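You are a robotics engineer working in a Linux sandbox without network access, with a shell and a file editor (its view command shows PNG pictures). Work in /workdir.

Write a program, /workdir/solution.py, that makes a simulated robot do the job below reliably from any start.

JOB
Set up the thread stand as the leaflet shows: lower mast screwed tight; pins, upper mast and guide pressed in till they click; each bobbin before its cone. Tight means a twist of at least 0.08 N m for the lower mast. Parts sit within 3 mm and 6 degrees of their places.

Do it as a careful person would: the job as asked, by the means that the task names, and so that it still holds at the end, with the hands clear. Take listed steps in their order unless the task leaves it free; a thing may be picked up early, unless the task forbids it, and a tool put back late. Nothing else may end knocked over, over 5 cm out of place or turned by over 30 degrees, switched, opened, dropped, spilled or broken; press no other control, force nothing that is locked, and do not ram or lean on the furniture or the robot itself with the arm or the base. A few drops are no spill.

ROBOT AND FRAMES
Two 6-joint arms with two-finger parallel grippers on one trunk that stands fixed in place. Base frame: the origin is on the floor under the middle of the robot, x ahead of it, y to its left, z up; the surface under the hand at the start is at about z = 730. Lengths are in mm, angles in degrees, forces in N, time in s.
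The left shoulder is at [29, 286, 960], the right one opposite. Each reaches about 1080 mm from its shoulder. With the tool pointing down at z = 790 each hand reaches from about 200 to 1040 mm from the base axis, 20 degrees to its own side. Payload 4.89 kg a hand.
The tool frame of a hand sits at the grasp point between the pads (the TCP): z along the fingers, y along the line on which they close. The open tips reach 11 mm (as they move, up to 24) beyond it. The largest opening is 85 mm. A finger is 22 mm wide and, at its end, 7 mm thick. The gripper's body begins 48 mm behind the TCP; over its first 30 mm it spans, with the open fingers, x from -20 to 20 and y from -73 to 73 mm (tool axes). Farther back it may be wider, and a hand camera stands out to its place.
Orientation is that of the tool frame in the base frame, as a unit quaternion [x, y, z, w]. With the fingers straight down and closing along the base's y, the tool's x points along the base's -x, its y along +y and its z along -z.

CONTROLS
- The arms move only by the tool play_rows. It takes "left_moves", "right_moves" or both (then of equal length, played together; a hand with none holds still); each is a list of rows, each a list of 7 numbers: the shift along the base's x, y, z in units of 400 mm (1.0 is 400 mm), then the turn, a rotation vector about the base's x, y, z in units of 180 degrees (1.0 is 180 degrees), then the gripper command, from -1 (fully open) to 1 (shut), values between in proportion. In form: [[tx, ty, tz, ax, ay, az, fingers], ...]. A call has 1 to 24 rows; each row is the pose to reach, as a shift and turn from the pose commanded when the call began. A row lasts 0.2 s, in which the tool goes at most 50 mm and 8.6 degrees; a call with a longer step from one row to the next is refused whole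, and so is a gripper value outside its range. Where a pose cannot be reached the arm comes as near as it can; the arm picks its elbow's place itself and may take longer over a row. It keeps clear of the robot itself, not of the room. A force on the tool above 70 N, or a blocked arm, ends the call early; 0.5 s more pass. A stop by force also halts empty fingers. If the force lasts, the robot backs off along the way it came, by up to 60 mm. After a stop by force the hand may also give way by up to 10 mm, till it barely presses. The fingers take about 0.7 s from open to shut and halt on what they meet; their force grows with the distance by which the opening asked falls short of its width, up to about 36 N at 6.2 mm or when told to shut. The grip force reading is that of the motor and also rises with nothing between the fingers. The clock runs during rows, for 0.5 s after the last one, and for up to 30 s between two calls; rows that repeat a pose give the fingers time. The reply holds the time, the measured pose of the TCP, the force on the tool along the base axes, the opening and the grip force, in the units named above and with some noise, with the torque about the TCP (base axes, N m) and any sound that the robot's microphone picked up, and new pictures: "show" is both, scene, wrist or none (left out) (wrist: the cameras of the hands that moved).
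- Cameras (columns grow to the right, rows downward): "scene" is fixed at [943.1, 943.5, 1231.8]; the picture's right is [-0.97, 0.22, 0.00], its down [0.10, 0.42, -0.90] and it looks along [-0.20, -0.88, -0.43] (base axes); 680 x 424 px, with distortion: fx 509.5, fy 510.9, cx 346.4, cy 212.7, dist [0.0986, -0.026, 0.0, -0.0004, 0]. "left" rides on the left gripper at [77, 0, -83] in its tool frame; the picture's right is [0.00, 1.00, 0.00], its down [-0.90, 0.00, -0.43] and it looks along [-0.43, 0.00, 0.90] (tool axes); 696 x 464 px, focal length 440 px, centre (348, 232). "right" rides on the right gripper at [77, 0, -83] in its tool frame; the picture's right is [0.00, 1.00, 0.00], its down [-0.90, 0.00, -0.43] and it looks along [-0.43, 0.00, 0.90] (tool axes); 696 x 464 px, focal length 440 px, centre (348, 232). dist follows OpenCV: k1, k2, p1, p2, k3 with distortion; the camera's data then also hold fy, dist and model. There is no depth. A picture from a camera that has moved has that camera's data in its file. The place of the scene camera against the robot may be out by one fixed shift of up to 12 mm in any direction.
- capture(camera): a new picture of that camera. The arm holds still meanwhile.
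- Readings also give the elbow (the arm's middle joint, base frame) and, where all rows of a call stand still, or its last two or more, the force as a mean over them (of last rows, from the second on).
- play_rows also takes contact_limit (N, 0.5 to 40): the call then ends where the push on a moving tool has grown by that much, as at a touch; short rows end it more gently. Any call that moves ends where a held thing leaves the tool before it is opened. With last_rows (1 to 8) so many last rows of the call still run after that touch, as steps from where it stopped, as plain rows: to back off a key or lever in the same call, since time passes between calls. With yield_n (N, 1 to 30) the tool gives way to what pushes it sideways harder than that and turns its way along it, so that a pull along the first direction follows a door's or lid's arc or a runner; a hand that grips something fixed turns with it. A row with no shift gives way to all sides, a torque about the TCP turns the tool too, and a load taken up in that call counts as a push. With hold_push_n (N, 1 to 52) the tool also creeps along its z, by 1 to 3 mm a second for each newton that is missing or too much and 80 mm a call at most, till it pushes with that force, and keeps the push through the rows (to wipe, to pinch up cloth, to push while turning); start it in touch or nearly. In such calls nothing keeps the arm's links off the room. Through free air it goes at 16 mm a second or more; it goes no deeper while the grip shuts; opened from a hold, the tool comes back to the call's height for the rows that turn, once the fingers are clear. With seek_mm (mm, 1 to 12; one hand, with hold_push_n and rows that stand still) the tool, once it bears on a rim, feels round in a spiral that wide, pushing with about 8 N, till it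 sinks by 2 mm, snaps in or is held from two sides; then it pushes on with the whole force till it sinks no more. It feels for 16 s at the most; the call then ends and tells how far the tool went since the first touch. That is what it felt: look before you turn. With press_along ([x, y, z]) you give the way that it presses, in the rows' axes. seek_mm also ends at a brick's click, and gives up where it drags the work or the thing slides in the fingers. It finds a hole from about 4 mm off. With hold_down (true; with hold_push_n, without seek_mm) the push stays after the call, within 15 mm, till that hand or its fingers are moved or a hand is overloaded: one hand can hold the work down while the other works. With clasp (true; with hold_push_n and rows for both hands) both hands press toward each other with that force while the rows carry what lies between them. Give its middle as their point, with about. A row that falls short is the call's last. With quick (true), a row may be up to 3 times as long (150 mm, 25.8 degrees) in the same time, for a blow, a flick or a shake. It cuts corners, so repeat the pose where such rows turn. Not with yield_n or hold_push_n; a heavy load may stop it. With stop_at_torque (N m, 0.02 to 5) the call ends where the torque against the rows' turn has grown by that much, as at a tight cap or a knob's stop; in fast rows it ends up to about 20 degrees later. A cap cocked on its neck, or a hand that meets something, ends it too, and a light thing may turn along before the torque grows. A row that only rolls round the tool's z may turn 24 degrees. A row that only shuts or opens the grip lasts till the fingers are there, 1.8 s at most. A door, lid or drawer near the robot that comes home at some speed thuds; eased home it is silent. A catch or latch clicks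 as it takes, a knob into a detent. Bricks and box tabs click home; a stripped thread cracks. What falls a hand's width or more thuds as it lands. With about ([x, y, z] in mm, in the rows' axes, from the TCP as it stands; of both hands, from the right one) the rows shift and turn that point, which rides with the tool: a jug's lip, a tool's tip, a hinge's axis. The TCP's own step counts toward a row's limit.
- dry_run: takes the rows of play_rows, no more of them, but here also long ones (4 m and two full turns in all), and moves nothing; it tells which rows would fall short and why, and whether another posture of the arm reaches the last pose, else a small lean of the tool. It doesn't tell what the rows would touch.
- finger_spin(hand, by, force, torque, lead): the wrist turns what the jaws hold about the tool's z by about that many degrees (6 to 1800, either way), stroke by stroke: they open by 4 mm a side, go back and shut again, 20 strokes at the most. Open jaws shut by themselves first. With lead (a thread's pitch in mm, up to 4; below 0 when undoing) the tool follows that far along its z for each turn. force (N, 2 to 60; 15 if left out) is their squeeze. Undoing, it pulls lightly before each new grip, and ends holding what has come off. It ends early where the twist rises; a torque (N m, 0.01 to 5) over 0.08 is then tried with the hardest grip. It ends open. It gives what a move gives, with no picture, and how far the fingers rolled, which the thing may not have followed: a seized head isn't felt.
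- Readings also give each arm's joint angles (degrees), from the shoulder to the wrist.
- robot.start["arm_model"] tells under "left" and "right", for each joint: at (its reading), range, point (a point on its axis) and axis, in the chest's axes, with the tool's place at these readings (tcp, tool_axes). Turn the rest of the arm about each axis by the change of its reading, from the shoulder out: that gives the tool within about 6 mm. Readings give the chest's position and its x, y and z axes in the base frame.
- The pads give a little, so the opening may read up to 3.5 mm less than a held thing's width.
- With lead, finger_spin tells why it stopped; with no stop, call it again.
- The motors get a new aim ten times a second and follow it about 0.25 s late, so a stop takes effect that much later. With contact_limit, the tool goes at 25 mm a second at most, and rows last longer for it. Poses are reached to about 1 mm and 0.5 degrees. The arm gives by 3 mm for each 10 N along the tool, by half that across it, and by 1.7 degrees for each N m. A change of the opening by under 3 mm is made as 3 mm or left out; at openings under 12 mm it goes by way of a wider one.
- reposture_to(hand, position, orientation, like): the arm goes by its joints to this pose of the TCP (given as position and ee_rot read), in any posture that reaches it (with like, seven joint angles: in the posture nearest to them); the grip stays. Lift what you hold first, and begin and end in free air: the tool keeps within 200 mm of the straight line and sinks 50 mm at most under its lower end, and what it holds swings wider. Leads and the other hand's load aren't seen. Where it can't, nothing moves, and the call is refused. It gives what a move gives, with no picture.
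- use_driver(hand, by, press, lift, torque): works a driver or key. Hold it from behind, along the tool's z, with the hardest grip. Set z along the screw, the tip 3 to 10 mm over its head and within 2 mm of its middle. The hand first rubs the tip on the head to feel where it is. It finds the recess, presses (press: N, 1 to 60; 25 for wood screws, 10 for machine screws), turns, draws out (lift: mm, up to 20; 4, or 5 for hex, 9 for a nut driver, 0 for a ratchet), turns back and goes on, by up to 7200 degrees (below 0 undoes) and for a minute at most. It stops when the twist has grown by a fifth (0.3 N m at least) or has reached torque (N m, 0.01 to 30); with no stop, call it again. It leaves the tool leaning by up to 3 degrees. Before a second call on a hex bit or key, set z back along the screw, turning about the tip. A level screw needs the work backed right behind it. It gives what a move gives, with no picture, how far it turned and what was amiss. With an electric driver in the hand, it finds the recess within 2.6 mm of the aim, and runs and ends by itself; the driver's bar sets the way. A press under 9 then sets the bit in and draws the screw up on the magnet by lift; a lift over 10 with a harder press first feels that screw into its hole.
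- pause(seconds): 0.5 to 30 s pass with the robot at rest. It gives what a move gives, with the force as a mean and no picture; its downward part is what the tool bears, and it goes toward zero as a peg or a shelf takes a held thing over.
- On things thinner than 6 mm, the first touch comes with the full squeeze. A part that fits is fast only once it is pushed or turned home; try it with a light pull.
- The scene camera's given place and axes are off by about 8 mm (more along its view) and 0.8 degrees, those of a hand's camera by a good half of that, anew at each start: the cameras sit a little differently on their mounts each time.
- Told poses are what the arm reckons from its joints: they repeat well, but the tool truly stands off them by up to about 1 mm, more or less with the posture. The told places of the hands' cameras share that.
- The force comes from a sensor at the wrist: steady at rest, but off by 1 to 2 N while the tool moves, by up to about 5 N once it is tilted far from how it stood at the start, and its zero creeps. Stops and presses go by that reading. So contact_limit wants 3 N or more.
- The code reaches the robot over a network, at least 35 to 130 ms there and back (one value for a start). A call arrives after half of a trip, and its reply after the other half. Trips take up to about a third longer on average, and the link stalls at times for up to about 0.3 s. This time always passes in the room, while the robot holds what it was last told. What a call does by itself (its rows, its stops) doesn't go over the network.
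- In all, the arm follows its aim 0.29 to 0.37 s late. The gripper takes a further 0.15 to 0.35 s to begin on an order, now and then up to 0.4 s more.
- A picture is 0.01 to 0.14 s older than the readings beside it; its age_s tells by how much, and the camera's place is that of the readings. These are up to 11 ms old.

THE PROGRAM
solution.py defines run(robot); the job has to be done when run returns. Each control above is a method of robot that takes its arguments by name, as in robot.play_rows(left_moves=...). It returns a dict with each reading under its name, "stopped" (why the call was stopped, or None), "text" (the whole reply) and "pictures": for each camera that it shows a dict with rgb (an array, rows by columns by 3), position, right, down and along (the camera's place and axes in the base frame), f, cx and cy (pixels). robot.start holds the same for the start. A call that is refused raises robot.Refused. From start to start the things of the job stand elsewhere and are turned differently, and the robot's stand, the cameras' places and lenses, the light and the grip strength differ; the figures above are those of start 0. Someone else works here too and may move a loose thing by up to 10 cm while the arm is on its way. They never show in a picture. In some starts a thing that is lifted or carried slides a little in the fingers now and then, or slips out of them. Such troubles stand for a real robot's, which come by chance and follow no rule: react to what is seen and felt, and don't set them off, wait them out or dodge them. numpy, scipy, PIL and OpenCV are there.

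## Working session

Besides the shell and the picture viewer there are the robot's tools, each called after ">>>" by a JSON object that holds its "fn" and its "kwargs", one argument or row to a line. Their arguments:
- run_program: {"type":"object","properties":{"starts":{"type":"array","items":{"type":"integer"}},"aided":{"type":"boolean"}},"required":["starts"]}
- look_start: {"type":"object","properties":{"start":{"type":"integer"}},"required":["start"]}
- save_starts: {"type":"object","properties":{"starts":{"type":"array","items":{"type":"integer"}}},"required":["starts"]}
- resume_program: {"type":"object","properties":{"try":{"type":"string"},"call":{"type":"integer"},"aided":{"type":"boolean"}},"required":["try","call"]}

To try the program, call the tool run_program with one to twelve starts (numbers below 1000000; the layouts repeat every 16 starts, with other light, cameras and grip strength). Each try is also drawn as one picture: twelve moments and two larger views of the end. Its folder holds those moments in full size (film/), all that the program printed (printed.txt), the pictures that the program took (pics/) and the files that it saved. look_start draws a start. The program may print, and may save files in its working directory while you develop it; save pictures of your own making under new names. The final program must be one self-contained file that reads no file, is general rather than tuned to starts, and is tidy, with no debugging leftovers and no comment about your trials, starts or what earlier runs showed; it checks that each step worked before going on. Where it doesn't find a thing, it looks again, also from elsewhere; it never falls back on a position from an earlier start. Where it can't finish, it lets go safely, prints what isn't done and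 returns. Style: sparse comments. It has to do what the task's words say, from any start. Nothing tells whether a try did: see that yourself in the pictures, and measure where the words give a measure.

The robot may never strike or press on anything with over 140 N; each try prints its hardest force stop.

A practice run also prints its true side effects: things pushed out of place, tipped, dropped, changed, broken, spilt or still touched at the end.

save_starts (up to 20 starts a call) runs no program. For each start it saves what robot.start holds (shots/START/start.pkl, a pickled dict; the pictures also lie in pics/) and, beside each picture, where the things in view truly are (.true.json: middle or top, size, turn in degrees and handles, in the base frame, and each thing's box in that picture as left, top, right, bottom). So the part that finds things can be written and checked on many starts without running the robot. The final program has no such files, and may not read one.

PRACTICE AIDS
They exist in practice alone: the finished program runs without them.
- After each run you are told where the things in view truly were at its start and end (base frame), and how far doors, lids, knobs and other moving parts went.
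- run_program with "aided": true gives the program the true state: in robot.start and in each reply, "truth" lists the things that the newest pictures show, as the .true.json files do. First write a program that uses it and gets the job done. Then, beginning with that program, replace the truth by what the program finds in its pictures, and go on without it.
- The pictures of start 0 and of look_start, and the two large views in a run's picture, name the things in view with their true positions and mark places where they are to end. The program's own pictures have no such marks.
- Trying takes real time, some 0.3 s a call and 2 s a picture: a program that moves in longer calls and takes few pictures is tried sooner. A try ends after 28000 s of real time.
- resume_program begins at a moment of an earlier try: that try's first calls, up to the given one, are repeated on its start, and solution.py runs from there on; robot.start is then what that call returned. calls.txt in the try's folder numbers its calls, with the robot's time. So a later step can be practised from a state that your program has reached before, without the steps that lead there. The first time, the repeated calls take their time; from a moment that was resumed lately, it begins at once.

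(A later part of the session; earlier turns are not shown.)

>>> {"fn": "run_program", "kwargs": {
  "starts": [121,122,123,124,125,126],
  "aided": true
}}

```text
start 121: the program ran to its end; ended at 1412 s after 651 calls; force stops 0; side effects: none; picture: runs/039_start121/film.png
truly, at the start (base frame, mm): stand base middle [744.0, 86.0, 754.0], turned -134.0 degrees; cone holder middle [852.0, 251.0, 759.0], turned -46.0 degrees; red thread cone middle [589.0, -27.0, 786.0], turned -82.0 degrees; spool cap middle [665.0, 191.0, 749.0], turned -156.0 degrees; red wound bobbin middle [886.0, 47.0, 745.0], turned -134.0 degrees; cone holder middle [801.0, 344.0, 759.0], turned -179.0 degrees; cream thread cone middle [721.0, 251.0, 786.0], turned -157.0 degrees; spool cap middle [648.0, -65.0, 749.0], turned 19.0 degrees; cream wound bobbin middle [764.0, -81.0, 745.0], turned 149.0 degrees; cone holder middle [1019.0, 337.0, 759.0], turned 163.0 degrees; teal thread cone middle [915.0, 200.0, 786.0], turned -146.0 degrees; spool cap middle [629.0, 145.0, 749.0], turned -107.0 degrees; teal wound bobbin middle [845.0, 4.0, 745.0], turned -134.0 degrees; spool pin middle [1056.0, 210.0, 802.0], turned -134.0 degrees; spool pin middle [1018.0, 170.0, 802.0], turned -134.0 degrees; spool pin middle [980.0, 131.0, 802.0], turned -134.0 degrees
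truly, at the end (base frame, mm): stand base middle [744.0, 86.0, 754.0], turned -134.0 degrees; cone holder middle [689.0, 28.0, 775.0], turned -2.0 degrees; red thread cone middle [800.0, 144.0, 806.0], turned -68.0 degrees; spool cap middle [744.0, 86.0, 864.0], turned -155.0 degrees; red wound bobbin middle [762.0, 180.0, 761.0], turned 153.0 degrees; cone holder middle [744.0, 86.0, 775.0], turned -104.0 degrees; cream thread cone middle [744.0, 86.0, 806.0], turned -113.0 degrees; spool cap middle [688.0, 29.0, 864.0], turned -121.0 degrees; cream wound bobbin middle [706.0, 122.0, 761.0], turned 164.0 degrees; cone holder middle [800.0, 144.0, 775.0], turned 87.0 degrees; teal thread cone middle [689.0, 28.0, 806.0], turned -162.0 degrees; spool cap middle [799.0, 143.0, 864.0], turned -108.0 degrees; teal wound bobbin middle [651.0, 65.0, 761.0], turned -148.0 degrees; lower mast middle [783.0, 49.0, 805.0], turned -126.0 degrees; upper mast middle [783.0, 49.0, 893.0], turned -106.0 degrees; thread guide middle [764.0, 68.0, 948.0], turned -136.0 degrees
4] [v175 c516] [v176 c518] [v177 c520] [v178 c522] [v179 c524]  spot cap 0.89 [ 24. 111.  11.] 109
   lying cap 0.81 new 0.82 [ 32. 117.  14.] 107
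   TRUTH spool cap [-0.6  0.4  0.3] 107
plan cap left cost 0 tilt 90 tip 15.0 [v180 c527] close 0.80 [-0.3  0.3  0. ] 0.1 grip 16.9/16.8 36N
 [v181 c532] [v182 c535] hand 0.82 0.82 [-0.7  0.7  0.1] -0.6   left 0.8 [-0.8, 0.2, -0.4]plan cap left cost 0 tilt 0 tip 6.0 [v183 c542] close 0.82 [-0.9 -0.3  0.1] 0.0 grip 16.9/16.8 36N
 [v184 c547] [v185 c549] hand 0.85 0.85 [0.  0.6 0. ] -0.1   stand 0.97/0.24 [ 0.2 -0.1 -0.1]  lean 0.76 [-1.   0.4  0. ]  sunk 8.1 [0.7 0.3]  left 0.6 [0.3, -0.5, 1.2] [v186 c555] seat 0.86 [-0.1 -1.1  0. ]  OK t 1215
plan red bobbin left cost 0 tilt 20 tip 5.5 [v187 c558] close 0.95 [-0.5  0.2 -0.1] 0.0 grip 19.4/19.5 36N
 [v188 c563] [v189 c566] hand 0.86 0.86 [-0.1  0.7 -0.2] -0.3   stand 0.92/0.25 [0.4 0.3 0. ]  sunk 1.7 [0.2 0.6]  sunk 7.5 [-0.6  1. ]  left 0.3 [-0.7, -0.7, 1.1] [v190 c574] seat 0.90 [ 0.1 -0.6  0.1]  OK t 1252
plan cream bobbin left cost 0 tilt -10 tip 4.5 [v191 c577] close 0.84 [-0.4  0.2 -0. ] 0.0 grip 20.2/19.5 36N
 [v192 c582] [v193 c584] hand 0.89 0.89 [ 0.3  0.6 -0.2] -0.0   stand 0.97/0.20 [-0.8  0.   0.2]  sunk 1.5 [ 0.  -0.2]  sunk 1.5 [-0.1 -0.7]  sunk 0.8 [0.7 0. ]  sunk 7.6 [-0.5 -0.2]  left 0.4 [0.7, -1.0, 1.5] [v194 c596] seat 0.83 [ 0.3 -0.6  0. ]  OK t 1296
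plan teal bobbin left cost 0 tilt 10 tip 4.5 [v195 c599] close 0.92 [-0.3  0.3 -0.1] 0.0 grip 20.5/19.5 36N
 [v196 c604] [v197 c606] hand 0.89 0.89 [ 0.   0.6 -0.2] -0.2   stand 0.98/0.39 [ 0.8  0.2 -0.1]  sunk 2.0 [0.2 0.2]  sunk 7.4 [-0.4  1. ]  left -0.0 [0.1, -0.8, 1.1] [v198 c614] seat 0.93 [ 0.4 -0.6  0. ]  OK t 1332
plan upper mast left cost 0 tilt 10 tip 80.2 [v199 c616] close 0.88 [ 0.3  0.1 -0.2] 0.1 grip 10.1/10.0 36N
 [v200 c621] [v201 c623] hand 0.84 0.84 [-0.1  0.7 -0.1] 0.0   stand 1.00/0.25 [-1.1 -0.1  0. ]  sunk 7.8 [ 0.4 -0.1]  left 11.2 [-0.1, -0.9, 0.1]  push left -0.2 True [-4.3, 0.2, 1.0] [v202 c629] seat 0.80 [-0.7 -0.3 -0.1]  OK t 1362
plan guide left cost 0 tilt 0 tip 5.5 [v203 c633] close 0.72 [ 0.   0.1 -0.2] 0.0 grip 15.5/16.0 36N
 [v204 c638] [v205 c641] hand 0.83 0.83 [-0.2  0.7 -0.3] 0.1   stand 0.91/0.27 [ 0.5 -0.5 -0. ]  lean 0.81 [-0.3  1.3 -0. ]  sunk 7.7 [ 0.1 -0.1]  left 4.4 [-0.1, 2.5, 0.2] [v206 c645] hand 0.82 0.82 [-0.  0. -0.] -0.0   square 0.2  push left -2.0 True [-1.4, 2.6, 26.2] [v207 c650] seat 0.85 [-0.4 -1.1  0. ]  OK t 1404
real 1771 s, cpu 199 s

start 122: the program ran to its end; ended at 992 s after 459 calls; force stops 0; side effects: none; picture: runs/039_start122/film.png
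truly, at the start (base frame, mm): stand base middle [725.0, 124.0, 754.0], turned -135.0 degrees; cone holder middle [836.0, 270.0, 759.0], turned -135.0 degrees; red thread cone middle [702.0, -276.0, 777.0], turned -26.0 degrees; spool cap middle [569.0, 181.0, 746.0], turned 120.0 degrees; red wound bobbin middle [750.0, -21.0, 745.0], turned 180.0 degrees; cone holder middle [887.0, 396.0, 759.0], turned 91.0 degrees; cream thread cone middle [975.0, 286.0, 786.0], turned 97.0 degrees; spool cap middle [535.0, 146.0, 746.0], turned -158.0 degrees; cream wound bobbin middle [766.0, -59.0, 745.0], turned 131.0 degrees; cone holder middle [777.0, 387.0, 757.0], turned 75.0 degrees; teal thread cone middle [928.0, 208.0, 786.0], turned -10.0 degrees; spool cap middle [446.0, -121.0, 749.0], turned 7.0 degrees; teal wound bobbin middle [824.0, 39.0, 745.0], turned -135.0 degrees; spool pin middle [1040.0, 240.0, 802.0], turned -135.0 degrees; spool pin middle [1001.0, 201.0, 802.0], turned -135.0 degrees; spool pin middle [962.0, 162.0, 802.0], turned -135.0 degrees
truly, at the end (base frame, mm): stand base middle [726.0, 123.0, 754.0], turned -135.0 degrees; cone holder middle [669.0, 66.0, 775.0], turned -75.0 degrees; red thread cone middle [781.0, 180.0, 806.0], turned 19.0 degrees; spool cap middle [670.0, 66.0, 864.0], turned -85.0 degrees; red wound bobbin middle [745.0, 217.0, 761.0], turned -151.0 degrees; cone holder middle [782.0, 180.0, 775.0], turned 77.0 degrees; cream thread cone middle [726.0, 124.0, 806.0], turned 128.0 degrees; spool cap middle [727.0, 123.0, 864.0], turned -161.0 degrees; cream wound bobbin middle [689.0, 160.0, 761.0], turned 116.0 degrees; cone holder middle [726.0, 123.0, 775.0], turned 136.0 degrees; teal thread cone middle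 [668.0, 67.0, 806.0], turned -25.0 degrees; spool cap middle [783.0, 180.0, 864.0], turned 37.0 degrees; teal wound bobbin middle [633.0, 103.0, 761.0], turned 120.0 degrees; lower mast middle [764.0, 85.0, 805.0], turned -110.0 degrees; upper mast middle [764.0, 85.0, 893.0], turned -106.0 degrees; thread guide middle [745.0, 105.0, 948.0], turned -136.0 degrees
.  -0. ]  OK t 704
plan cap left cost 0 tilt 90 tip 15.0 [v94 c326] close 0.80 [-0.4 -0.2  0.3] 0.6 grip 16.7/16.8 36N
 [v95 c331] [v96 c334]  GONE teal bobbin 0.21 [-12. 103.   0.]
 hand 0.63 0.73 [-1.2 -0.2  1.7] -1.3 SLID  left 0.0 [2.8, 1.3, -1.4]plan cap left cost 0 tilt 0 tip 6.0 [v97 c341] close 0.84 [-2.   1.1  0. ] 0.0 grip 16.7/16.8 36N
 [v98 c346] [v99 c348] hand 0.82 0.82 [-0.2 -0.3 -0.1] -0.2   stand 0.98/0.22 [-0.2  0.3 -0.1]  lean 0.82 [-1.3  0.1 -0. ]  sunk 7.9 [-0.8 -0.1]  left 0.2 [-0.2, 0.3, 0.8] [v100 c355] seat 0.84 [ 0.5  0.6 -0. ]  OK t 770
 [v101 c357] [v102 c359] [v103 c361]  spot teal bobbin 0.77 [-12. 103.   6.] 0
   TRUTH teal wound bobbin [-0.7 -0.1  0.7] 0
plan red bobbin left cost 0 tilt -10 tip 4.5 [v104 c364] close 0.90 [ 0.4 -0.1  0. ] 0.0 grip 20.3/19.5 36N
 [v105 c369] [v106 c372] hand 0.80 0.80 [-0.2 -0.1 -0.4] -0.2   stand 1.00/0.15 [ 0.5 -0.1 -0. ]  sunk 8.2 [-0.2 -0.2]  left 0.5 [-0.1, -0.2, -0.6] [v107 c378] seat 0.82 [ 0.2 -0.   0.1]  OK t 813
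plan cream bobbin left cost 0 tilt 20 tip 5.5 [v108 c381] close 0.82 [-0.  0. -0.] 0.0 grip 19.6/19.5 36N
 [v109 c386] [v110 c388] hand 0.83 0.83 [ 0.1 -0.2 -0.1] -0.2   stand 0.96/0.38 [-0.1 -0.2  0.4]  sunk 1.9 [-0.4  0.3]  sunk 1.6 [-0.3  0.3]  sunk 1.5 [-0.4 -0.4]  sunk 0.6 [0.9 0.2]  sunk 8.3 [-0.8  0.6]  left 0.1 [1.1, 0.2, -1.1] [v111 c402] seat 0.81 [-0.  -1.1  0.1]  OK t 857
plan teal bobbin left cost 0 tilt 20 tip 5.5 [v112 c405] close 0.82 [-0.1 -0.1  0. ] 0.0 grip 19.6/19.5 36N
 [v113 c410] [v114 c413] hand 0.75 0.75 [ 0.1 -0.2 -0.1] -0.3   stand 0.97/0.24 [-0.3  0.2  0. ]  sunk 8.1 [-0.2  0.2]  left -0.4 [0.7, 0.9, -1.8] [v115 c419] seat 0.84 [-0.  -0.6  0.1]  OK t 891
plan upper mast left cost 0 tilt 0 tip 80.0 [v116 c421] close 0.84 [-0.1  0.  -0.2] 0.0 grip 10.1/10.0 35N
 [v117 c426] [v118 c428] hand 0.78 0.78 [ 0.  -0.2  0. ] -0.1   stand 0.90/0.37 [ 0.2 -0.  -0.2]  sunk 2.3 [-0.3 -0.7]  sunk 8.5 [0.3 1.3]  left 10.5 [-1.0, -0.6, 0.0]  push left -2.0 True [-4.8, -0.5, 19.8] [v119 c437] seat 0.74 [ 0.7 -0.9  0. ]  OK t 925
plan guide left cost 0 tilt 0 tip 5.5 [v120 c441] close 0.71 [0.  0.2 0.1] 0.0 grip 16.0/16.0 36N
 [v121 c446] [v122 c449] hand 0.76 0.76 [-0.1 -0.3 -0.2] 0.0   stand 0.90/0.32 [-0.3 -0.2 -0.1]  lean 0.74 [-1.3 -0.4  0. ]  sunk 8.1 [ 0.3 -0.2]  left 3.9 [-1.7, -0.7, -0.4] [v123 c453] hand 0.75 0.75 [-0.1  0.1  0. ] 0.0   square 0.1  push left -2.4 True [-5.4, 2.1, 27.8] [v124 c458] seat 0.77 [ 0.7 -0.3 -0.1]  OK t 985
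real 1373 s, cpu 123 s

start 123: the program ran to its end; ended at 1138 s after 500 calls; force stops 0; side effects: none; picture: runs/039_start123/film.png
truly, at the start (base frame, mm): stand base middle [425.0, 550.0, 754.0], turned -90.0 degrees; cone holder middle [407.0, 721.0, 759.0], turned -15.0 degrees; red thread cone middle [579.0, 349.0, 786.0], turned -98.0 degrees; spool cap middle [366.0, 350.0, 749.0], turned -119.0 degrees; red wound bobbin middle [523.0, 712.0, 745.0], turned 105.0 degrees; cone holder middle [456.0, 947.0, 759.0], turned 113.0 degrees; cream thread cone middle [672.0, 838.0, 777.0], turned -159.0 degrees; spool cap middle [435.0, 336.0, 749.0], turned 18.0 degrees; cream wound bobbin middle [590.0, 467.0, 745.0], turned 40.0 degrees; cone holder middle [303.0, 832.0, 759.0], turned -122.0 degrees; teal thread cone middle [485.0, 765.0, 786.0], turned -90.0 degrees; spool cap middle [274.0, 624.0, 745.0], turned 115.0 degrees; teal wound bobbin middle [524.0, 465.0, 745.0], turned 172.0 degrees; spool pin middle [565.0, 855.0, 802.0], turned -90.0 degrees; spool pin middle [565.0, 800.0, 802.0], turned -90.0 degrees; spool pin middle [565.0, 745.0, 802.0], turned -90.0 degrees
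truly, at the end (base frame, mm): stand base middle [425.0, 550.0, 754.0], turned -90.0 degrees; cone holder middle [425.0, 630.0, 775.0], turned -16.0 degrees; red thread cone middle [425.0, 630.0, 806.0], turned -53.0 degrees; spool cap middle [424.0, 550.0, 864.0], turned -89.0 degrees; red wound bobbin middle [373.0, 630.0, 761.0], turned 162.0 degrees; cone holder middle [425.0, 550.0, 775.0], turned 113.0 degrees; cream thread cone middle [424.0, 550.0, 806.0], turned -115.0 degrees; spool cap middle [425.0, 630.0, 864.0], turned 63.0 degrees; cream wound bobbin middle [373.0, 550.0, 761.0], turned 25.0 degrees; cone holder middle [425.0, 470.0, 775.0], turned -75.0 degrees; teal thread cone middle [425.0, 470.0, 806.0], turned -105.0 degrees; spool cap middle [424.0, 470.0, 864.0], turned 29.0 degrees; teal wound bobbin middle [373.0, 470.0, 761.0], turned 155.0 degrees; lower mast middle [479.0, 550.0, 805.0], turned -60.0 degrees; upper mast middle [479.0, 550.0, 893.0], turned -44.0 degrees; thread guide middle [452.0, 549.0, 948.0], turned -88.0 degrees
 sunk 8.0 [0.1 0.4]  left 0.2 [0.8, -0.9, 1.5] [v98 c377] seat 0.84 [-1.5 -0.8  0. ]  OK t 864
plan cap left cost 0 tilt 20 tip 8.4 [v99 c379] close 0.83 [ 0.4  0.3 -1.3] 0.2 grip 16.8/16.8 32N
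 [v100 c384] [v101 c386] hand 0.74 0.74 [0.3 0.2 0. ] -0.0   stand 0.99/0.17 [-0.4  0.7  0. ]  lean 0.90 [-0.5  2.5 -0.1]  sunk 8.2 [0.4 0.1]  left 1.1 [2.0, -1.3, 1.3] [v102 c393] seat 0.86 [-0.9 -0.9  0.1]  OK t 894
plan red bobbin left cost 0 tilt 10 tip 4.5 [v103 c396] close 0.95 [ 0.   0.2 -0.1] 0.0 grip 19.5/19.5 32N
 [v104 c401] DROP red bobbin [-153.   73.   92.]
  !! 403 heard: thud
red bobbin: dropped on purpose
 [v105 c407] [v106 c409] [v107 c411]  spot red bobbin 0.83 [-152.   73.    6.] 0
   TRUTH red wound bobbin [ 0.1 -0.6  1.1] 0
plan red bobbin left cost 0 tilt 10 tip 4.5 [v108 c413] close 0.96 [0.1 0.9 0.1] 0.0 grip 20.4/19.5 31N
 [v109 c418] [v110 c420] hand 0.83 0.83 [ 0.2  0.1 -0.1] -0.2   stand 0.78/0.38 [ 0.6 -0.2 -0. ]  sunk 8.1 [-0.7  0.6]  left 0.2 [-0.6, 0.7, 0.8] [v111 c426] seat 0.93 [-0.6 -0.9  0. ]  OK t 958
plan cream bobbin left cost 0 tilt 10 tip 4.5 [v112 c428] close 0.93 [-0.9  0.3  0.6] 0.0 grip 19.5/19.5 32N
 [v113 c433] [v114 c435] hand 0.90 0.90 [-0.   0.1 -0.2] -0.2   stand 0.63/0.36 [-0.   0.1 -0.1]  sunk 0.8 [-0.   0.1]  sunk 7.6 [-0.5  0.7]  left 1.0 [-0.3, -0.2, 0.8] [v115 c443] seat 0.87 [-0.5 -0.5  0. ]  OK t 993
plan teal bobbin left cost 0 tilt 0 tip 2.5 [v116 c446] close 0.89 [0.4 0.2 0.4] 0.0 grip 20.4/19.5 32N
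 [v117 c451] [v118 c453] hand 0.87 0.87 [ 0.   0.1 -0.2] -0.1   stand 0.74/0.20 [-0.2 -0.2  0. ]  sunk 8.5 [ 0.1 -0.2]  left 1.3 [0.0, -0.7, 0.8] [v119 c459] seat 0.83 [ 0.4 -0.1  0. ]  OK t 1028
plan upper mast left cost 0 tilt 0 tip 80.0 [v120 c462] close 0.87 [ 0.   0.6 -0.1] 0.0 grip 10.1/10.0 32N
 [v121 c467] [v122 c469] hand 0.78 0.78 [ 0.1  0.1 -0.1] -0.0   stand 0.98/0.31 [-0.5 -0.2 -0.1]  sunk 7.6 [-0.1  0.5]  left 11.4 [0.7, -0.3, -0.3]  push left -4.3 True [-0.4, -0.8, 20.4] [v123 c476] seat 0.82 [-1.4  0.6  0. ]  OK t 1065
plan guide left cost 0 tilt 0 tip 5.5 [v124 c480] close 0.83 [ 0.4 -0.  -0.3] 0.0 grip 16.0/16.0 32N
 [v125 c485] [v126 c487] hand 0.76 0.76 [ 0.5  0.  -0.1] -0.1   stand 0.97/0.22 [-0.1  0.2  0. ]  lean 0.80 [0.6 0.4 0.1]  sunk 7.8 [-0.3  0.1]  left 4.2 [0.6, -0.5, 0.2] [v127 c490] hand 0.79 0.79 [ 0.  0. -0.] -0.1   square -0.2  push left -9.2 False [-1.3, -1.0, 18.4]  PRESS 28 True [1.1, 0.1, 4.4] -12.3 [v128 c499] seat 0.84 [-0.5  0.8 -0.1]  OK t 1130
real 1583 s, cpu 125 s

start 124: the program ran to its end; ended at 1658 s after 730 calls; force stops 0; side effects: none; picture: runs/039_start124/film.png
truly, at the start (base frame, mm): stand base middle [461.0, 519.0, 754.0], turned -90.0 degrees; cone holder middle [435.0, 700.0, 759.0], turned -90.0 degrees; red thread cone middle [612.0, 124.0, 786.0], turned -150.0 degrees; spool cap middle [660.0, 211.0, 747.0], turned 99.0 degrees; red wound bobbin middle [591.0, 589.0, 745.0], turned -90.0 degrees; cone holder middle [428.0, 880.0, 759.0], turned -74.0 degrees; cream thread cone middle [355.0, 829.0, 786.0], turned -96.0 degrees; spool cap middle [365.0, 363.0, 749.0], turned -144.0 degrees; cream wound bobbin middle [578.0, 423.0, 745.0], turned -18.0 degrees; cone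 holder middle [540.0, 797.0, 759.0], turned -180.0 degrees; teal thread cone middle [509.0, 707.0, 786.0], turned 169.0 degrees; spool cap middle [335.0, 498.0, 749.0], turned 149.0 degrees; teal wound bobbin middle [619.0, 380.0, 745.0], turned 120.0 degrees; spool pin middle [600.0, 824.0, 802.0], turned -90.0 degrees; spool pin middle [600.0, 769.0, 802.0], turned -90.0 degrees; spool pin middle [600.0, 714.0, 802.0], turned -90.0 degrees
truly, at the end (base frame, mm): stand base middle [461.0, 520.0, 754.0], turned -90.0 degrees; red thread cone middle [460.0, 600.0, 806.0], turned -90.0 degrees; spool cap middle [461.0, 601.0, 864.0], turned 147.0 degrees; red wound bobbin middle [409.0, 600.0, 761.0], turned -30.0 degrees; cream thread cone middle [461.0, 520.0, 806.0], turned -63.0 degrees; spool cap middle [460.0, 520.0, 864.0], turned -133.0 degrees; cream wound bobbin middle [409.0, 520.0, 761.0], turned 87.0 degrees; cone holder middle [461.0, 600.0, 775.0], turned -175.0 degrees; teal thread cone middle [462.0, 440.0, 806.0], turned 139.0 degrees; lower mast middle [515.0, 520.0, 805.0], turned -58.0 degrees; upper mast middle [515.0, 520.0, 893.0], turned 70.0 degrees; thread guide middle [488.0, 520.0, 948.0], turned -89.0 degrees
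-0.3  0.2] 0.0 grip 20.4/19.5 30N
 [v200 c597] [v201 c599] hand 0.88 0.88 [-0.1 -0.2 -0.4] -0.2   stand 0.98/0.38 [ 0.3 -0.3  0.2]  sunk 1.4 [0.1 0. ]  sunk 1.2 [-0.1  0.9]  sunk 7.3 [-0.6 -0.2]  left 0.6 [0.7, -0.5, 1.8] [v202 c609] seat 0.92 [ 0.2 -0.8  0.1]  OK t 1370
plan cream bobbin left cost 0 tilt 10 tip 4.5 [v203 c612] close 0.87 [-0.4  0.2 -0.1] 0.0 grip 20.4/19.5 31N
 [v204 c617] [v205 c620] hand 0.86 0.86 [ 0.2 -0.2 -0.2] -0.2   stand 0.98/0.42 [-0.1  0.5  0.2]  sunk 7.8 [-0.1 -0. ]  left -0.3 [0.3, -0.6, 0.5] [v206 c626] seat 0.79 [ 0.2 -0.6  0. ]  OK t 1404
plan teal bobbin left cost 0 tilt 10 tip 4.5 [v207 c628] close 0.84 [-0.6  0.  -0.2] 0.0 grip 20.4/19.5 31N
 [v208 c633] [v209 c636] hand 0.85 0.85 [ 0.  -0.2 -0.3] -0.2   stand 1.00/0.22 [-0.1 -0.1  0. ]  sunk 1.5 [0.7 0.2]  sunk 7.7 [-0.1  0.3]  left 0.1 [0.4, -1.4, 0.4] [v210 c644] seat 0.92 [-0.3 -0.1  0.1]  OK t 1439
plan upper mast left cost 0 tilt 0 tip 80.0 [v211 c646] close 0.89 [-0.3 -0.6  0. ] 0.0 grip 10.0/10.0 31N
 [v212 c651]  !! 652 heard: thud
  !! 652 stopped in row 11 (left hand): the held thing left the tool; the commanded pose is now the measured one
upper mast: it slipped out of the fingers
 [v213 c655] [v214 c657] [v215 c659]   lying upper mast 0.77 new 0.00 [ 98. 108.   6.] 92
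   lying upper mast 0.60 new 0.00 [ 98. 110.  20.] 96
 [v216 c662] [v217 c664] [v218 c666] [v219 c668] [v220 c670] [v221 c672] [v222 c674] [v223 c676] [v224 c678] [v225 c681] [v226 c683] [v227 c685] [v228 c687] [v229 c689]  spot upper mast 0.7 [39. 89.  6.] 91
   lying upper mast 0.65 new 0.65 [ 98. 108.   8.] 93
   lying upper mast 0.57 new 0.59 [ 98. 106.  13.] 96
   TRUTH lower mast [-64.5  42.7  60.1] 0
plan upper mast left cost 0 tilt -90 tip 72.0 [v230 c691] close 0.73 [-0.2 -0.   0.2] 0.0 grip 10.0/10.0 31N
 [v231 c697] [v232 c700] hand 0.72 0.72 [-0.1 -0.2 -0.2] -0.3   sunk 3.0 [-0.1  0.5]  sunk 1.9 [-0.9 -0.4]  sunk 7.5 [0.2 0.3]  left 11.5 [-1.2, 2.3, -5.1]  push left -2.5 True [-1.8, 1.9, -5.1] [v233 c710] seat 0.74 [-5.1  1.2 -0.2]  OK t 1608
plan guide left cost 0 tilt 0 tip 5.5 [v234 c714] close 0.77 [-0.4  0.3  0.4] 0.1 grip 15.5/16.0 30N
 [v235 c719] [v236 c722] hand 0.83 0.83 [ 0.1 -0.1 -0.5] -0.1   stand 0.89/0.32 [-0.3 -0.5 -0.1]  lean 0.80 [-0.2  0.2 -0. ]  sunk 8.1 [0.  0.1]  left 3.9 [0.3, -0.1, -0.7] [v237 c725] hand 0.83 0.83 [ 0.1 -0.1 -0.2] 0.1   square -0.3  push left -1.0 True [-1.0, -0.4, 1.6] [v238 c729] seat 0.85 [-0.1 -0.  -0.2]  OK t 1652
real 1934 s, cpu 297 s

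start 125: the program ran to its end; ended at 1086 s after 467 calls; force stops 0; side effects: none; picture: runs/039_start125/film.png
truly, at the start (base frame, mm): stand base middle [725.0, 53.0, 754.0], turned -135.0 degrees; cone holder middle [836.0, 199.0, 759.0], turned -135.0 degrees; red thread cone middle [666.0, -367.0, 753.0], turned -137.0 degrees; spool cap middle [682.0, -177.0, 749.0], turned 150.0 degrees; red wound bobbin middle [735.0, -108.0, 745.0], turned 79.0 degrees; cone holder middle [744.0, 228.0, 759.0], turned -44.0 degrees; cream thread cone middle [660.0, 162.0, 786.0], turned -110.0 degrees; spool cap middle [657.0, -277.0, 749.0], turned -123.0 degrees; cream wound bobbin middle [863.0, 122.0, 745.0], turned 125.0 degrees; cone holder middle [899.0, 331.0, 759.0], turned 58.0 degrees; teal thread cone middle [919.0, 162.0, 786.0], turned -135.0 degrees; spool cap middle [524.0, 85.0, 740.0], turned 114.0 degrees; teal wound bobbin middle [824.0, -32.0, 745.0], turned -135.0 degrees; spool pin middle [1039.0, 170.0, 802.0], turned -135.0 degrees; spool pin middle [1001.0, 131.0, 802.0], turned -135.0 degrees; spool pin middle [962.0, 92.0, 802.0], turned -135.0 degrees
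truly, at the end (base frame, mm): stand base middle [725.0, 53.0, 754.0], turned -135.0 degrees; cone holder middle [726.0, 52.0, 775.0], turned -74.0 degrees; red thread cone middle [781.0, 110.0, 806.0], turned -63.0 degrees; spool cap middle [669.0, -3.0, 864.0], turned 164.0 degrees; red wound bobbin middle [759.0, 40.0, 761.0], turned 158.0 degrees; cone holder middle [669.0, -4.0, 775.0], turned 36.0 degrees; cream thread cone middle [726.0, 52.0, 806.0], turned -80.0 degrees; spool cap middle [782.0, 110.0, 864.0], turned 28.0 degrees; cream wound bobbin middle [689.0, 89.0, 761.0], turned 61.0 degrees; cone holder middle [782.0, 109.0, 775.0], turned 43.0 degrees; teal thread cone middle [669.0, -3.0, 806.0], turned -135.0 degrees; spool cap middle [726.0, 52.0, 864.0], turned 99.0 degrees; teal wound bobbin middle [632.0, 33.0, 761.0], turned -150.0 degrees; lower mast middle [764.0, 15.0, 805.0], turned -119.0 degrees; upper mast middle [764.0, 15.0, 893.0], turned -104.0 degrees; thread guide middle [744.0, 33.0, 948.0], turned -134.0 degrees
] 0.0 grip 16.8/16.8 38N
 [v99 c345] [v100 c347] hand 0.73 0.73 [-0.3  0.2 -0.1] -0.1   stand 0.94/0.22 [-0.   0.2 -0.1]  lean 0.84 [-0.6 -1.1 -0. ]  sunk 8.1 [-0.5 -0.1]  left 0.8 [-0.1, 0.6, 0.6] [v101 c354] seat 0.81 [-0.5 -0.5  0.1]  OK t 825
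plan red bobbin right cost 0 tilt 20 tip 5.5 [v102 c356] close 0.92 [-1.   1.  -0.1] 0.0 grip 20.0/19.5 38N
 [v103 c361] DROP red bobbin [-16.  -1. 155.]
  !! 363 heard: thud
red bobbin: dropped on purpose
 [v104 c367] [v105 c369] [v106 c371]  spot red bobbin 0.85 [-16.   7.  22.] 0
   lying red bobbin 0.55 new 0.00 [ 66. -79.  23.] 79
   lying red bobbin 0.61 new 0.00 [-105.  -78.   25.] 83
   TRUTH red wound bobbin [0.4 0.1 0.1] 180
red bobbin: there is no way to take it
 [v107 c373] [v108 c375] [v109 c377]red bobbin: there is no way to take it
 [v110 c379] [v111 c381] [v112 c383]red bobbin: there is no way to take it
 [v113 c385] [v114 c387] [v115 c389]red bobbin: there is no way to take it
 [v116 c391] [v117 c393] [v118 c395]red bobbin: there is no way to take it
SKIP the red bobbin could not be fitted
plan cream bobbin left cost 0 tilt 10 tip 4.5 [v119 c399] close 0.93 [ 0.5 -0.5  0. ] 0.0 grip 20.4/19.5 38N
 [v120 c404] [v121 c406] hand 0.89 0.89 [ 0.1 -0.  -0.1] 0.1   stand 0.92/0.34 [ 1.1 -0.2  0.2]  sunk -0.0 [0.4 0.3]  sunk 7.9 [-0.8  0.4]  left 0.7 [0.1, 0.4, 0.6] [v122 c414] seat 0.91 [0.7 0.1 0. ]  OK t 959
plan teal bobbin left cost 0 tilt 10 tip 4.5 [v123 c416] close 0.88 [ 0.4 -0.3  0. ] 0.0 grip 20.4/19.5 38N
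 [v124 c421] [v125 c423] hand 0.84 0.84 [-0.  -0.1 -0.3] -0.0   stand 0.90/0.39 [-0.6 -0.6  0.2]  sunk 1.3 [-0.3  0.1]  sunk 7.8 [-0.6  0.5]  left 0.5 [0.0, 0.3, 1.0] [v126 c431] seat 0.89 [ 0.1 -0.1  0.1]  OK t 992
plan upper mast left cost 0 tilt 10 tip 80.2 [v127 c433] close 0.89 [ 0.1 -0.1 -0.4] 0.0 grip 10.0/10.0 38N
 [v128 c438] [v129 c440] hand 0.81 0.81 [-0.1 -0.1 -0.3] 0.1   stand 0.98/0.22 [-0.2  0.2  0. ]  sunk 7.9 [-0.2  0. ]  left 11.1 [0.0, 0.2, 0.4]  push left -0.8 True [-3.6, 2.0, 23.4] [v130 c447] seat 0.80 [ 0.6 -0.8  0. ]  OK t 1023
plan guide left cost 0 tilt 0 tip 5.5 [v131 c450] close 0.80 [-0.   0.3 -0. ] 0.0 grip 15.6/16.0 38N
 [v132 c455] [v133 c458] hand 0.79 0.79 [-0.3 -0.  -0.1] -0.2   stand 0.95/0.30 [ 0.1 -0.1 -0. ]  lean 0.86 [-0.8 -0.1  0. ]  sunk 7.1 [-0.3 -0.1]  left 4.9 [-0.5, -0.5, -0.4] [v134 c461] hand 0.78 0.78 [-0.  0.  0.] -0.2   square -0.1  push left -1.5 True [-3.2, 1.6, 27.7] [v135 c466] seat 0.82 [ 0.8 -0.5 -0.2]  OK t 1077
real 1445 s, cpu 161 s

start 126: the program ran to its end; ended at 2001 s after 871 calls; force stops 0; side effects: none; picture: runs/039_start126/film.png
truly, at the start (base frame, mm): stand base middle [425.0, 550.0, 754.0], turned -90.0 degrees; cone holder middle [400.0, 732.0, 759.0], turned -90.0 degrees; red thread cone middle [299.0, 526.0, 786.0], turned -126.0 degrees; spool cap middle [593.0, 336.0, 749.0], turned -29.0 degrees; red wound bobbin middle [555.0, 620.0, 745.0], turned -90.0 degrees; cone holder middle [355.0, 903.0, 759.0], turned -99.0 degrees; cream thread cone middle [650.0, 818.0, 777.0], turned 140.0 degrees; cream wound bobbin middle [537.0, 455.0, 745.0], turned 140.0 degrees; cone holder middle [548.0, 947.0, 759.0], turned -127.0 degrees; teal thread cone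 middle [485.0, 765.0, 786.0], turned -90.0 degrees; spool cap middle [475.0, 158.0, 749.0], turned -93.0 degrees; teal wound bobbin middle [555.0, 560.0, 745.0], turned -90.0 degrees; spool pin middle [565.0, 855.0, 802.0], turned -90.0 degrees; spool pin middle [565.0, 800.0, 802.0], turned -90.0 degrees; spool pin middle [565.0, 745.0, 802.0], turned -90.0 degrees; lower mast middle [560.0, 275.0, 789.0], turned -90.0 degrees
truly, at the end (base frame, mm): stand base middle [425.0, 550.0, 754.0], turned -90.0 degrees; red thread cone middle [425.0, 630.0, 806.0], turned -141.0 degrees; spool cap middle [424.0, 630.0, 864.0], turned 15.0 degrees; red wound bobbin middle [373.0, 630.0, 761.0], turned -5.0 degrees; cream thread cone middle [425.0, 550.0, 806.0], turned -162.0 degrees; cream wound bobbin middle [374.0, 550.0, 761.0], turned -41.0 degrees; teal thread cone middle [427.0, 472.0, 806.0], turned -124.0 degrees; spool cap middle [424.0, 551.0, 864.0], turned -34.0 degrees; spool pin middle [426.0, 471.0, 806.0], turned -89.0 degrees; lower mast middle [479.0, 550.0, 805.0], turned -61.0 degrees; upper mast middle [479.0, 550.0, 893.0], turned -59.0 degrees; thread guide middle [452.0, 551.0, 948.0], turned -92.0 degrees
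d
plan red bobbin left cost 0 tilt 10 tip 4.5 [v281 c735] close 0.94 [-0.3  0.2  0.2] 0.0 grip 20.3/19.5 37N
 [v282 c740] [v283 c742] hand 0.78 0.78 [-0.1 -0.  -0.3] -0.2   stand 0.75/0.39 [ 0.5  0.  -0. ]  sunk 1.6 [0.1 0.7]  sunk 7.5 [-0.4  0.1]  left 0.2 [0.1, 0.0, -0.3] [v284 c750] seat 0.89 [-0.5 -0.4  0.1]  OK t 1729
plan cream bobbin left cost 0 tilt 10 tip 4.5 [v285 c753] close 0.87 [ 0.1 -0.1  0.2] 0.0 grip 20.0/19.5 37N
 [v286 c758] [v287 c761] hand 0.90 0.90 [ 0.2 -0.  -0.2] -0.1   stand 0.82/0.39 [ 0.3  0.5 -0. ]  sunk 7.6 [-0.  -0.4]  left 0.4 [0.1, -0.1, -0.2] [v288 c767] seat 0.83 [ 0.3 -0.2  0.1]  OK t 1767
plan teal bobbin left cost 0 tilt 0 tip 2.5 [v289 c769] close 0.92 [0.1 0.2 0. ] 0.0 grip 20.3/19.5 36N
 [v290 c774] [v291 c777] hand 0.87 0.87 [-0.1  0.  -0.2] -0.1   stand 0.88/0.22 [-0.8 -0.1  0. ]  sunk 8.9 [ 0.4 -0.2]  left 0.2 [0.3, -0.5, 0.5] [v292 c783] seat 0.88 [0.5 0.4 0. ]  OK t 1801
plan upper mast left cost 0 tilt 0 tip 80.0 [v293 c786] close 0.88 [-0.2  0.1  0.1] 0.0 grip 9.9/10.0 36N
 [v294 c791]  !! 792 stopped in row 6 (left hand): the held thing left the tool; the commanded pose is now the measured one
upper mast: it slipped out of the fingers
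 [v295 c795] [v296 c797] [v297 c799]   lying upper mast 0.57 new 0.00 [121.  15.   6.] 92
   lying upper mast 0.60 new 0.00 [273.  84.  10.] 92
 [v298 c802] [v299 c804] [v300 c806] [v301 c808] [v302 c810] [v303 c812] [v304 c814] [v305 c816] [v306 c818] [v307 c821] [v308 c823] [v309 c825] [v310 c827] [v311 c829]  spot upper mast 0.73 [213.  70.   6.] 91
   lying upper mast 0.67 new 0.66 [271.  89.   9.] 93
   lying upper mast 0.58 new 0.36 [-425.  113.   -4.] 91
   TRUTH cone holder [-94.9 135.4  30.1] 0
plan upper mast left cost 0 tilt 60 tip 91.0 [v312 c832] close 0.59 [ 0.6  0.3 -0. ] 1.0 grip 9.6/10.0 37N
 [v313 c838] [v314 c840] hand 0.82 0.82 [ 0.3 -0.   0. ] 0.0   sunk 7.7 [ 0.1 -0.1]  left 11.3 [3.6, 0.5, 1.5]  push left -7.1 True [3.1, 0.2, 21.1] [v315 c847] seat 0.71 [ 2.1  3.1 -0.9]  OK t 1948
plan guide left cost 0 tilt 0 tip 5.5 [v316 c851] close 0.81 [-0.4  0.3 -0.1] 0.0 grip 16.0/16.0 36N
 [v317 c856] [v318 c858] hand 0.80 0.80 [-0.  -0.1  0. ] 0.0   stand 0.84/0.25 [ 0.1 -0.4 -0. ]  lean 0.77 [0.8 0.2 0. ]  sunk 8.1 [-0.2  0.1]  left 3.9 [0.6, -0.5, -0.8] [v319 c861] hand 0.80 0.80 [-0. -0.  0.] -0.0   square -0.0  push left -8.5 False [-0.3, -1.4, 17.8]  PRESS 28 True [-1.1, -0.8, 4.4] -12.1 [v320 c870] seat 0.80 [ 0.3  0.7 -0.2]  OK t 1994
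real 2250 s, cpu 459 s
```

```bash
cd /workdir && for n in 121 122 123 124 125 126; do echo == $n; grep -E -o "DROP .*|SKIP.*|[a-z][a-z ]+: [a-z].*|ASIDE.*|SHOVE.*|GONE.*|  spot .*|TRUTH.*|PRESS[^O]*" runs/039_start$n/printed.txt | grep -v "heard" | cut -c1-150 | uniq -c | sed 's/^ *//' ; done
```

```text
== 121
1 DROP lower mast [83. 79. 36.]
1 lower mast: dropped on purpose
1   spot lower mast 0.85 [83. 80. 23.] 0
1 DROP pin [-193.   79.   51.]
1 pin: dropped on purpose
1   spot pin 0.94 [-250.   27.    4.] 90
1 TRUTH spool pin [ 0.1  0.9 -0. ] 90
1 cone holder: it is not where it was
1   spot cone holder 0.86 [-242.  -37.   17.] 0
1 TRUTH cone holder [-0.2  0.7 -0.1] 0
1 DROP cap [ 66.   2. 135.]
1 cap: dropped on purpose
1   spot cap 0.76 [ 3. 95. 10.] 109
1 TRUTH spool cap [-0.5  0.4  0.5] 107
1 SHOVE cap left [-20. -75.   0.] 0
1 cap: it first had to be freed
1   spot cap 0.89 [ 12. 101.  10.] 109
1 TRUTH spool cap [-0.9 -0.3  0.5] 107
1 SHOVE cap left [-11. -42.   0.] 0
1 cap: it first had to be freed
1   spot cap 0.9 [ 16. 104.  10.] 109
1 TRUTH spool cap [-0.5 -0.   0.4] 107
1 SHOVE cap left [-11. -42.   0.] 0
1 cap: it first had to be freed
1   spot cap 0.89 [ 20. 108.  10.] 109
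1 TRUTH spool cap [-1.2  0.6  0.4] 107
1 SHOVE cap left [-11. -42.   0.] 0
1 cap: it first had to be freed
1   spot cap 0.89 [ 24. 111.  11.] 109
1 TRUTH spool cap [-0.6  0.4  0.3] 107
== 122
1 DROP lower mast [113.  67.  36.]
1 lower mast: dropped on purpose
1   spot lower mast 0.82 [114.  68.  23.] 0
1 DROP pin [-141.   35.  151.]
1 pin: dropped on purpose
1   spot pin 0.71 [-141.   34.   70.] 0
1 TRUTH spool pin [-0.8 -1.1  0.3] 0
1 DROP cap [  2. -38. 161.]
1 cap: dropped on purpose
1   spot cap 0.87 [  62. -193.    2.] 109
1 TRUTH spool cap [-0.5 -0.5  0.5] 107
1 GONE teal bobbin 0.21 [-12. 103.   0.]
1   spot teal bobbin 0.77 [-12. 103.   6.] 0
1 TRUTH teal wound bobbin [-0.7 -0.1  0.7] 0
== 123
1 DROP pin [-164.   74.   51.]
1 pin: dropped on purpose
1 GONE red bobbin 0.35 [-163.   73.   -0.]
1   spot red bobbin 0.83 [-152.   73.    6.] 0
1 TRUTH red wound bobbin [-0.1  0.1  1. ] 0
1   spot pin 0.89 [-130.   55.    4.] 90
1 TRUTH spool pin [ 0.7 -0.9  0.8] 90
1 ASIDE teal cone
1 pin: it first had to be freed
1 GONE cone holder 0.41 [-172.  -42.    1.]
1   spot cone holder 0.75 [-172.  -43.   17.] 0
1 TRUTH cone holder [ 0.5 -0.2  0.5] 0
1 DROP cone holder [-123.   36.  102.]
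1 cone holder: dropped on purpose
1   spot cone holder 0.85 [-170.   33.   19.] 109
1 TRUTH cone holder [-0.4 -1.7  0.2] 110
1 DROP red bobbin [-153.   73.   92.]
1 red bobbin: dropped on purpose
1   spot red bobbin 0.83 [-152.   73.    6.] 0
1 TRUTH red wound bobbin [ 0.1 -0.6  1.1] 0
1 PRESS 28 True [1.1, 0.1, 4.4] -12.3 [v128 c499] seat 0.84 [-0.5  0.8 -0.1]  
== 124
1 DROP lower mast [124.  74.  35.]
1 lower mast: dropped on purpose
1   spot lower mast 0.86 [126.  73.  23.] 0
1 TRUTH lower mast [-0.9  0.1  0.4] 0
1 DROP pin [-98. 151.  51.]
1 pin: dropped on purpose
1   spot pin 0.98 [ 426. -109.   20.] 102
1 TRUTH red thread cone [222.7  30.7  26. ] 0
1 pin: it slipped out of the fingers
1   spot pin 0.95 [-160.  102.    4.] 90
1 TRUTH spool pin [-0.8  0.2  0.4] 90
1 cone holder: it slipped out of the fingers
1   spot cone holder 0.89 [-182.  -52.   17.] 0
1 TRUTH cone holder [-1.2  0.   0.4] 0
1 DROP cap [ 77. -40. 160.]
1 cap: dropped on purpose
1   spot cap 0.89 [  62. -126.   10.] 109
1 TRUTH spool cap [-0.7  0.4  1. ] 107
1 SHOVE cap left [  -0. -118.    0.] 0
1 cap: it first had to be freed
1   spot cap 0.9 [  63. -126.   11.] 109
1 TRUTH spool cap [-0.9  0.6  0.8] 107
1 SHOVE cap left [  -0. -118.    0.] 0
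1 cap: it first had to be freed
1   spot cap 0.9 [  63. -126.   10.] 109
1 TRUTH spool cap [-0.9  0.7  0.9] 107
1 SHOVE cap left [  -0. -118.    0.] 0
1 cap: it first had to be freed
1   spot cap 0.91 [  63. -127.   10.] 109
1 TRUTH spool cap [-1.4 -0.2  0.9] 107
1 SHOVE cap left [  -0. -118.    0.] 0
1 cap: it first had to be freed
1   spot cap 0.92 [  63. -126.   10.] 109
1 TRUTH spool cap [-1.5  0.1  0.9] 107
1 SHOVE cap left [  -0. -118.    0.] 0
1 cap: it first had to be freed
1 SKIP the cap could not be fitted
1 upper mast: it slipped out of the fingers
1   spot upper mast 0.7 [39. 89.  6.] 91
1 TRUTH lower mast [-64.5  42.7  60.1] 0
== 125
1 DROP pin [-120.   31.   51.]
1 pin: dropped on purpose
1   spot pin 0.77 [-175.   -8.    4.] 90
1 TRUTH spool pin [1.3 0.8 0. ] 90
1 DROP cone holder [ 18. -56. 156.]
1 cone holder: dropped on purpose
1   spot cone holder 0.87 [ 30. -83.  32.] 0
1 TRUTH cone holder [ 0.9  1.2 -0.2] 0
1 DROP red bobbin [-16.  -1. 155.]
1 red bobbin: dropped on purpose
1   spot red bobbin 0.85 [-16.   7.  22.] 0
1 TRUTH red wound bobbin [0.4 0.1 0.1] 180
5 red bobbin: there is no way to take it
1 SKIP the red bobbin could not be fitted
== 126
1 DROP pin [-168.   85.   30.]
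1 pin: dropped on purpose
1   spot pin 0.94 [-191.   13.    4.] 90
1 TRUTH spool pin [0.9 2.1 0.8] 90
1 DROP cone holder [-236.   74.  116.]
1 cone holder: dropped on purpose
1   spot cone holder 0.9 [-259.   80.   17.] 0
1 TRUTH cone holder [0.2 1.3 0.4] 0
1 cream cone: it slipped out of the fingers
1 GONE red bobbin 0.29 [-68. 106.   0.]
1   spot cream cone 0.78 [-37.  53.  37.] 78
1 TRUTH cream thread cone [1.  0.6 0.3] 78
1   spot red bobbin 0.82 [-68. 111.   6.] 0
1 TRUTH red wound bobbin [0.5 0.8 0.8] 0
1 DROP cap [ 85. -37. 160.]
1 cap: dropped on purpose
2 cap: it is nowhere in sight
1   spot cap 0.73 [ 98. -71.  26.] 109
1 TRUTH spool cap [1.1 0.4 1. ] 109
1 SHOVE cap left [  31. -114.    0.] 0
1 cap: it first had to be freed
2 cap: it is nowhere in sight
1 SKIP the cap could not be fitted
1 upper mast: it slipped out of the fingers
1   spot upper mast 0.73 [213.  70.   6.] 91
1 TRUTH cone holder [-94.9 135.4  30.1] 0
1 PRESS 28 True [-1.1, -0.8, 4.4] -12.1 [v320 c870] seat 0.80 [ 0.3  0.7 -0.2]  
```

```bash
cd /workdir && grep -n "SHOVE" runs/039_start124/printed.txt runs/039_start121/printed.txt runs/039_start126/printed.txt | cut -c1-200; grep -n -A3 "SHOVE" runs/039_start124/printed.txt | head -12 | cut -c1-200;  grep -n -A2 "SHOVE" runs/039_start121/printed.txt | head -12 | cut -c1-200; grep -n -B3 -A3 "SHOVE" runs/039_start126/printed.txt | head -12 | cut -c1-300
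```

```text
runs/039_start124/printed.txt:70:  SHOVE cap left [  -0. -118.    0.] 0
runs/039_start124/printed.txt:77:  SHOVE cap left [  -0. -118.    0.] 0
runs/039_start124/printed.txt:82:  SHOVE cap left [  -0. -118.    0.] 0
runs/039_start124/printed.txt:90:  SHOVE cap left [  -0. -118.    0.] 0
runs/039_start124/printed.txt:96:  SHOVE cap left [  -0. -118.    0.] 0
runs/039_start121/printed.txt:59:  SHOVE cap left [-20. -75.   0.] 0
runs/039_start121/printed.txt:66:  SHOVE cap left [-11. -42.   0.] 0
runs/039_start121/printed.txt:73:  SHOVE cap left [-11. -42.   0.] 0
runs/039_start121/printed.txt:80:  SHOVE cap left [-11. -42.   0.] 0
runs/039_start126/printed.txt:74:  SHOVE cap left [  31. -114.    0.] 0
70:  SHOVE cap left [  -0. -118.    0.] 0
71-cap: it first had to be freed
72- [v131 c423] [v132 c425] [v133 c427]   lying cap 0.55 new 0.00 [-112.   30.   31.] 115
73-   lying cap 0.64 new 0.00 [-112.    3.   32.] 117
--
77:  SHOVE cap left [  -0. -118.    0.] 0
78-cap: it first had to be freed
79- [v148 c465] [v149 c467] [v150 c469] [v151 c472] [v152 c474] [v153 c476] [v154 c478] [v155 c480] [v156 c482] [v157 c484] [v158 c486] [v159 c488] [v160 c491] [v161 c493] [v162 c495] [v163 c497] [v16
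80-   lying cap 0.82 new 0.81 [  61. -136.   13.] 107
--
82:  SHOVE cap left [  -0. -118.    0.] 0
83-cap: it first had to be freed
59:  SHOVE cap left [-20. -75.   0.] 0
60-cap: it first had to be freed
61- [v112 c366] [v113 c368] [v114 c370]   lying cap 0.85 new 0.00 [ 20. 107.  14.] 108
--
66:  SHOVE cap left [-11. -42.   0.] 0
67-cap: it first had to be freed
68- [v129 c408] [v130 c410] [v131 c412]   lying cap 0.88 new 0.00 [ 24. 109.  14.] 107
--
73:  SHOVE cap left [-11. -42.   0.] 0
74-cap: it first had to be freed
75- [v146 c450] [v147 c452] [v148 c454]   lying cap 0.87 new 0.00 [ 28. 113.  14.] 107
--
71- [v198 c559] [v199 c561] [v200 c563] [v201 c565] [v202 c567] [v203 c569] [v204 c571] [v205 c573] [v206 c575] [v207 c577] [v208 c579] [v209 c581] [v210 c584] [v211 c586] [v212 c588] [v213 c590] [v214 c592]  spot cap 0.73 [ 98. -71.  26.] 109
72-   lying cap 0.66 new 0.70 [ 96. -61.  28.] 108
73-   TRUTH spool cap [1.1 0.4 1. ] 109
74:  SHOVE cap left [  31. -114.    0.] 0
75-cap: it first had to be freed
76- [v215 c600] [v216 c602] [v217 c604]   lying cap 0.57 new 0.00 [ 318. -155.   12.] 104
77- [v218 c607] [v219 c609] [v220 c611] [v221 c613] [v222 c615] [v223 c617] [v224 c619] [v225 c621] [v226 c623] [v227 c626] [v228 c628] [v229 c630] [v230 c632] [v231 c634] [v232 c636] [v233 c638] [v234 c640] [v235 c642] [v236 c644] [v237 c646] [v238 c648] [v239 c650] [v240 c652] [v241 c654] [v242 c6
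```

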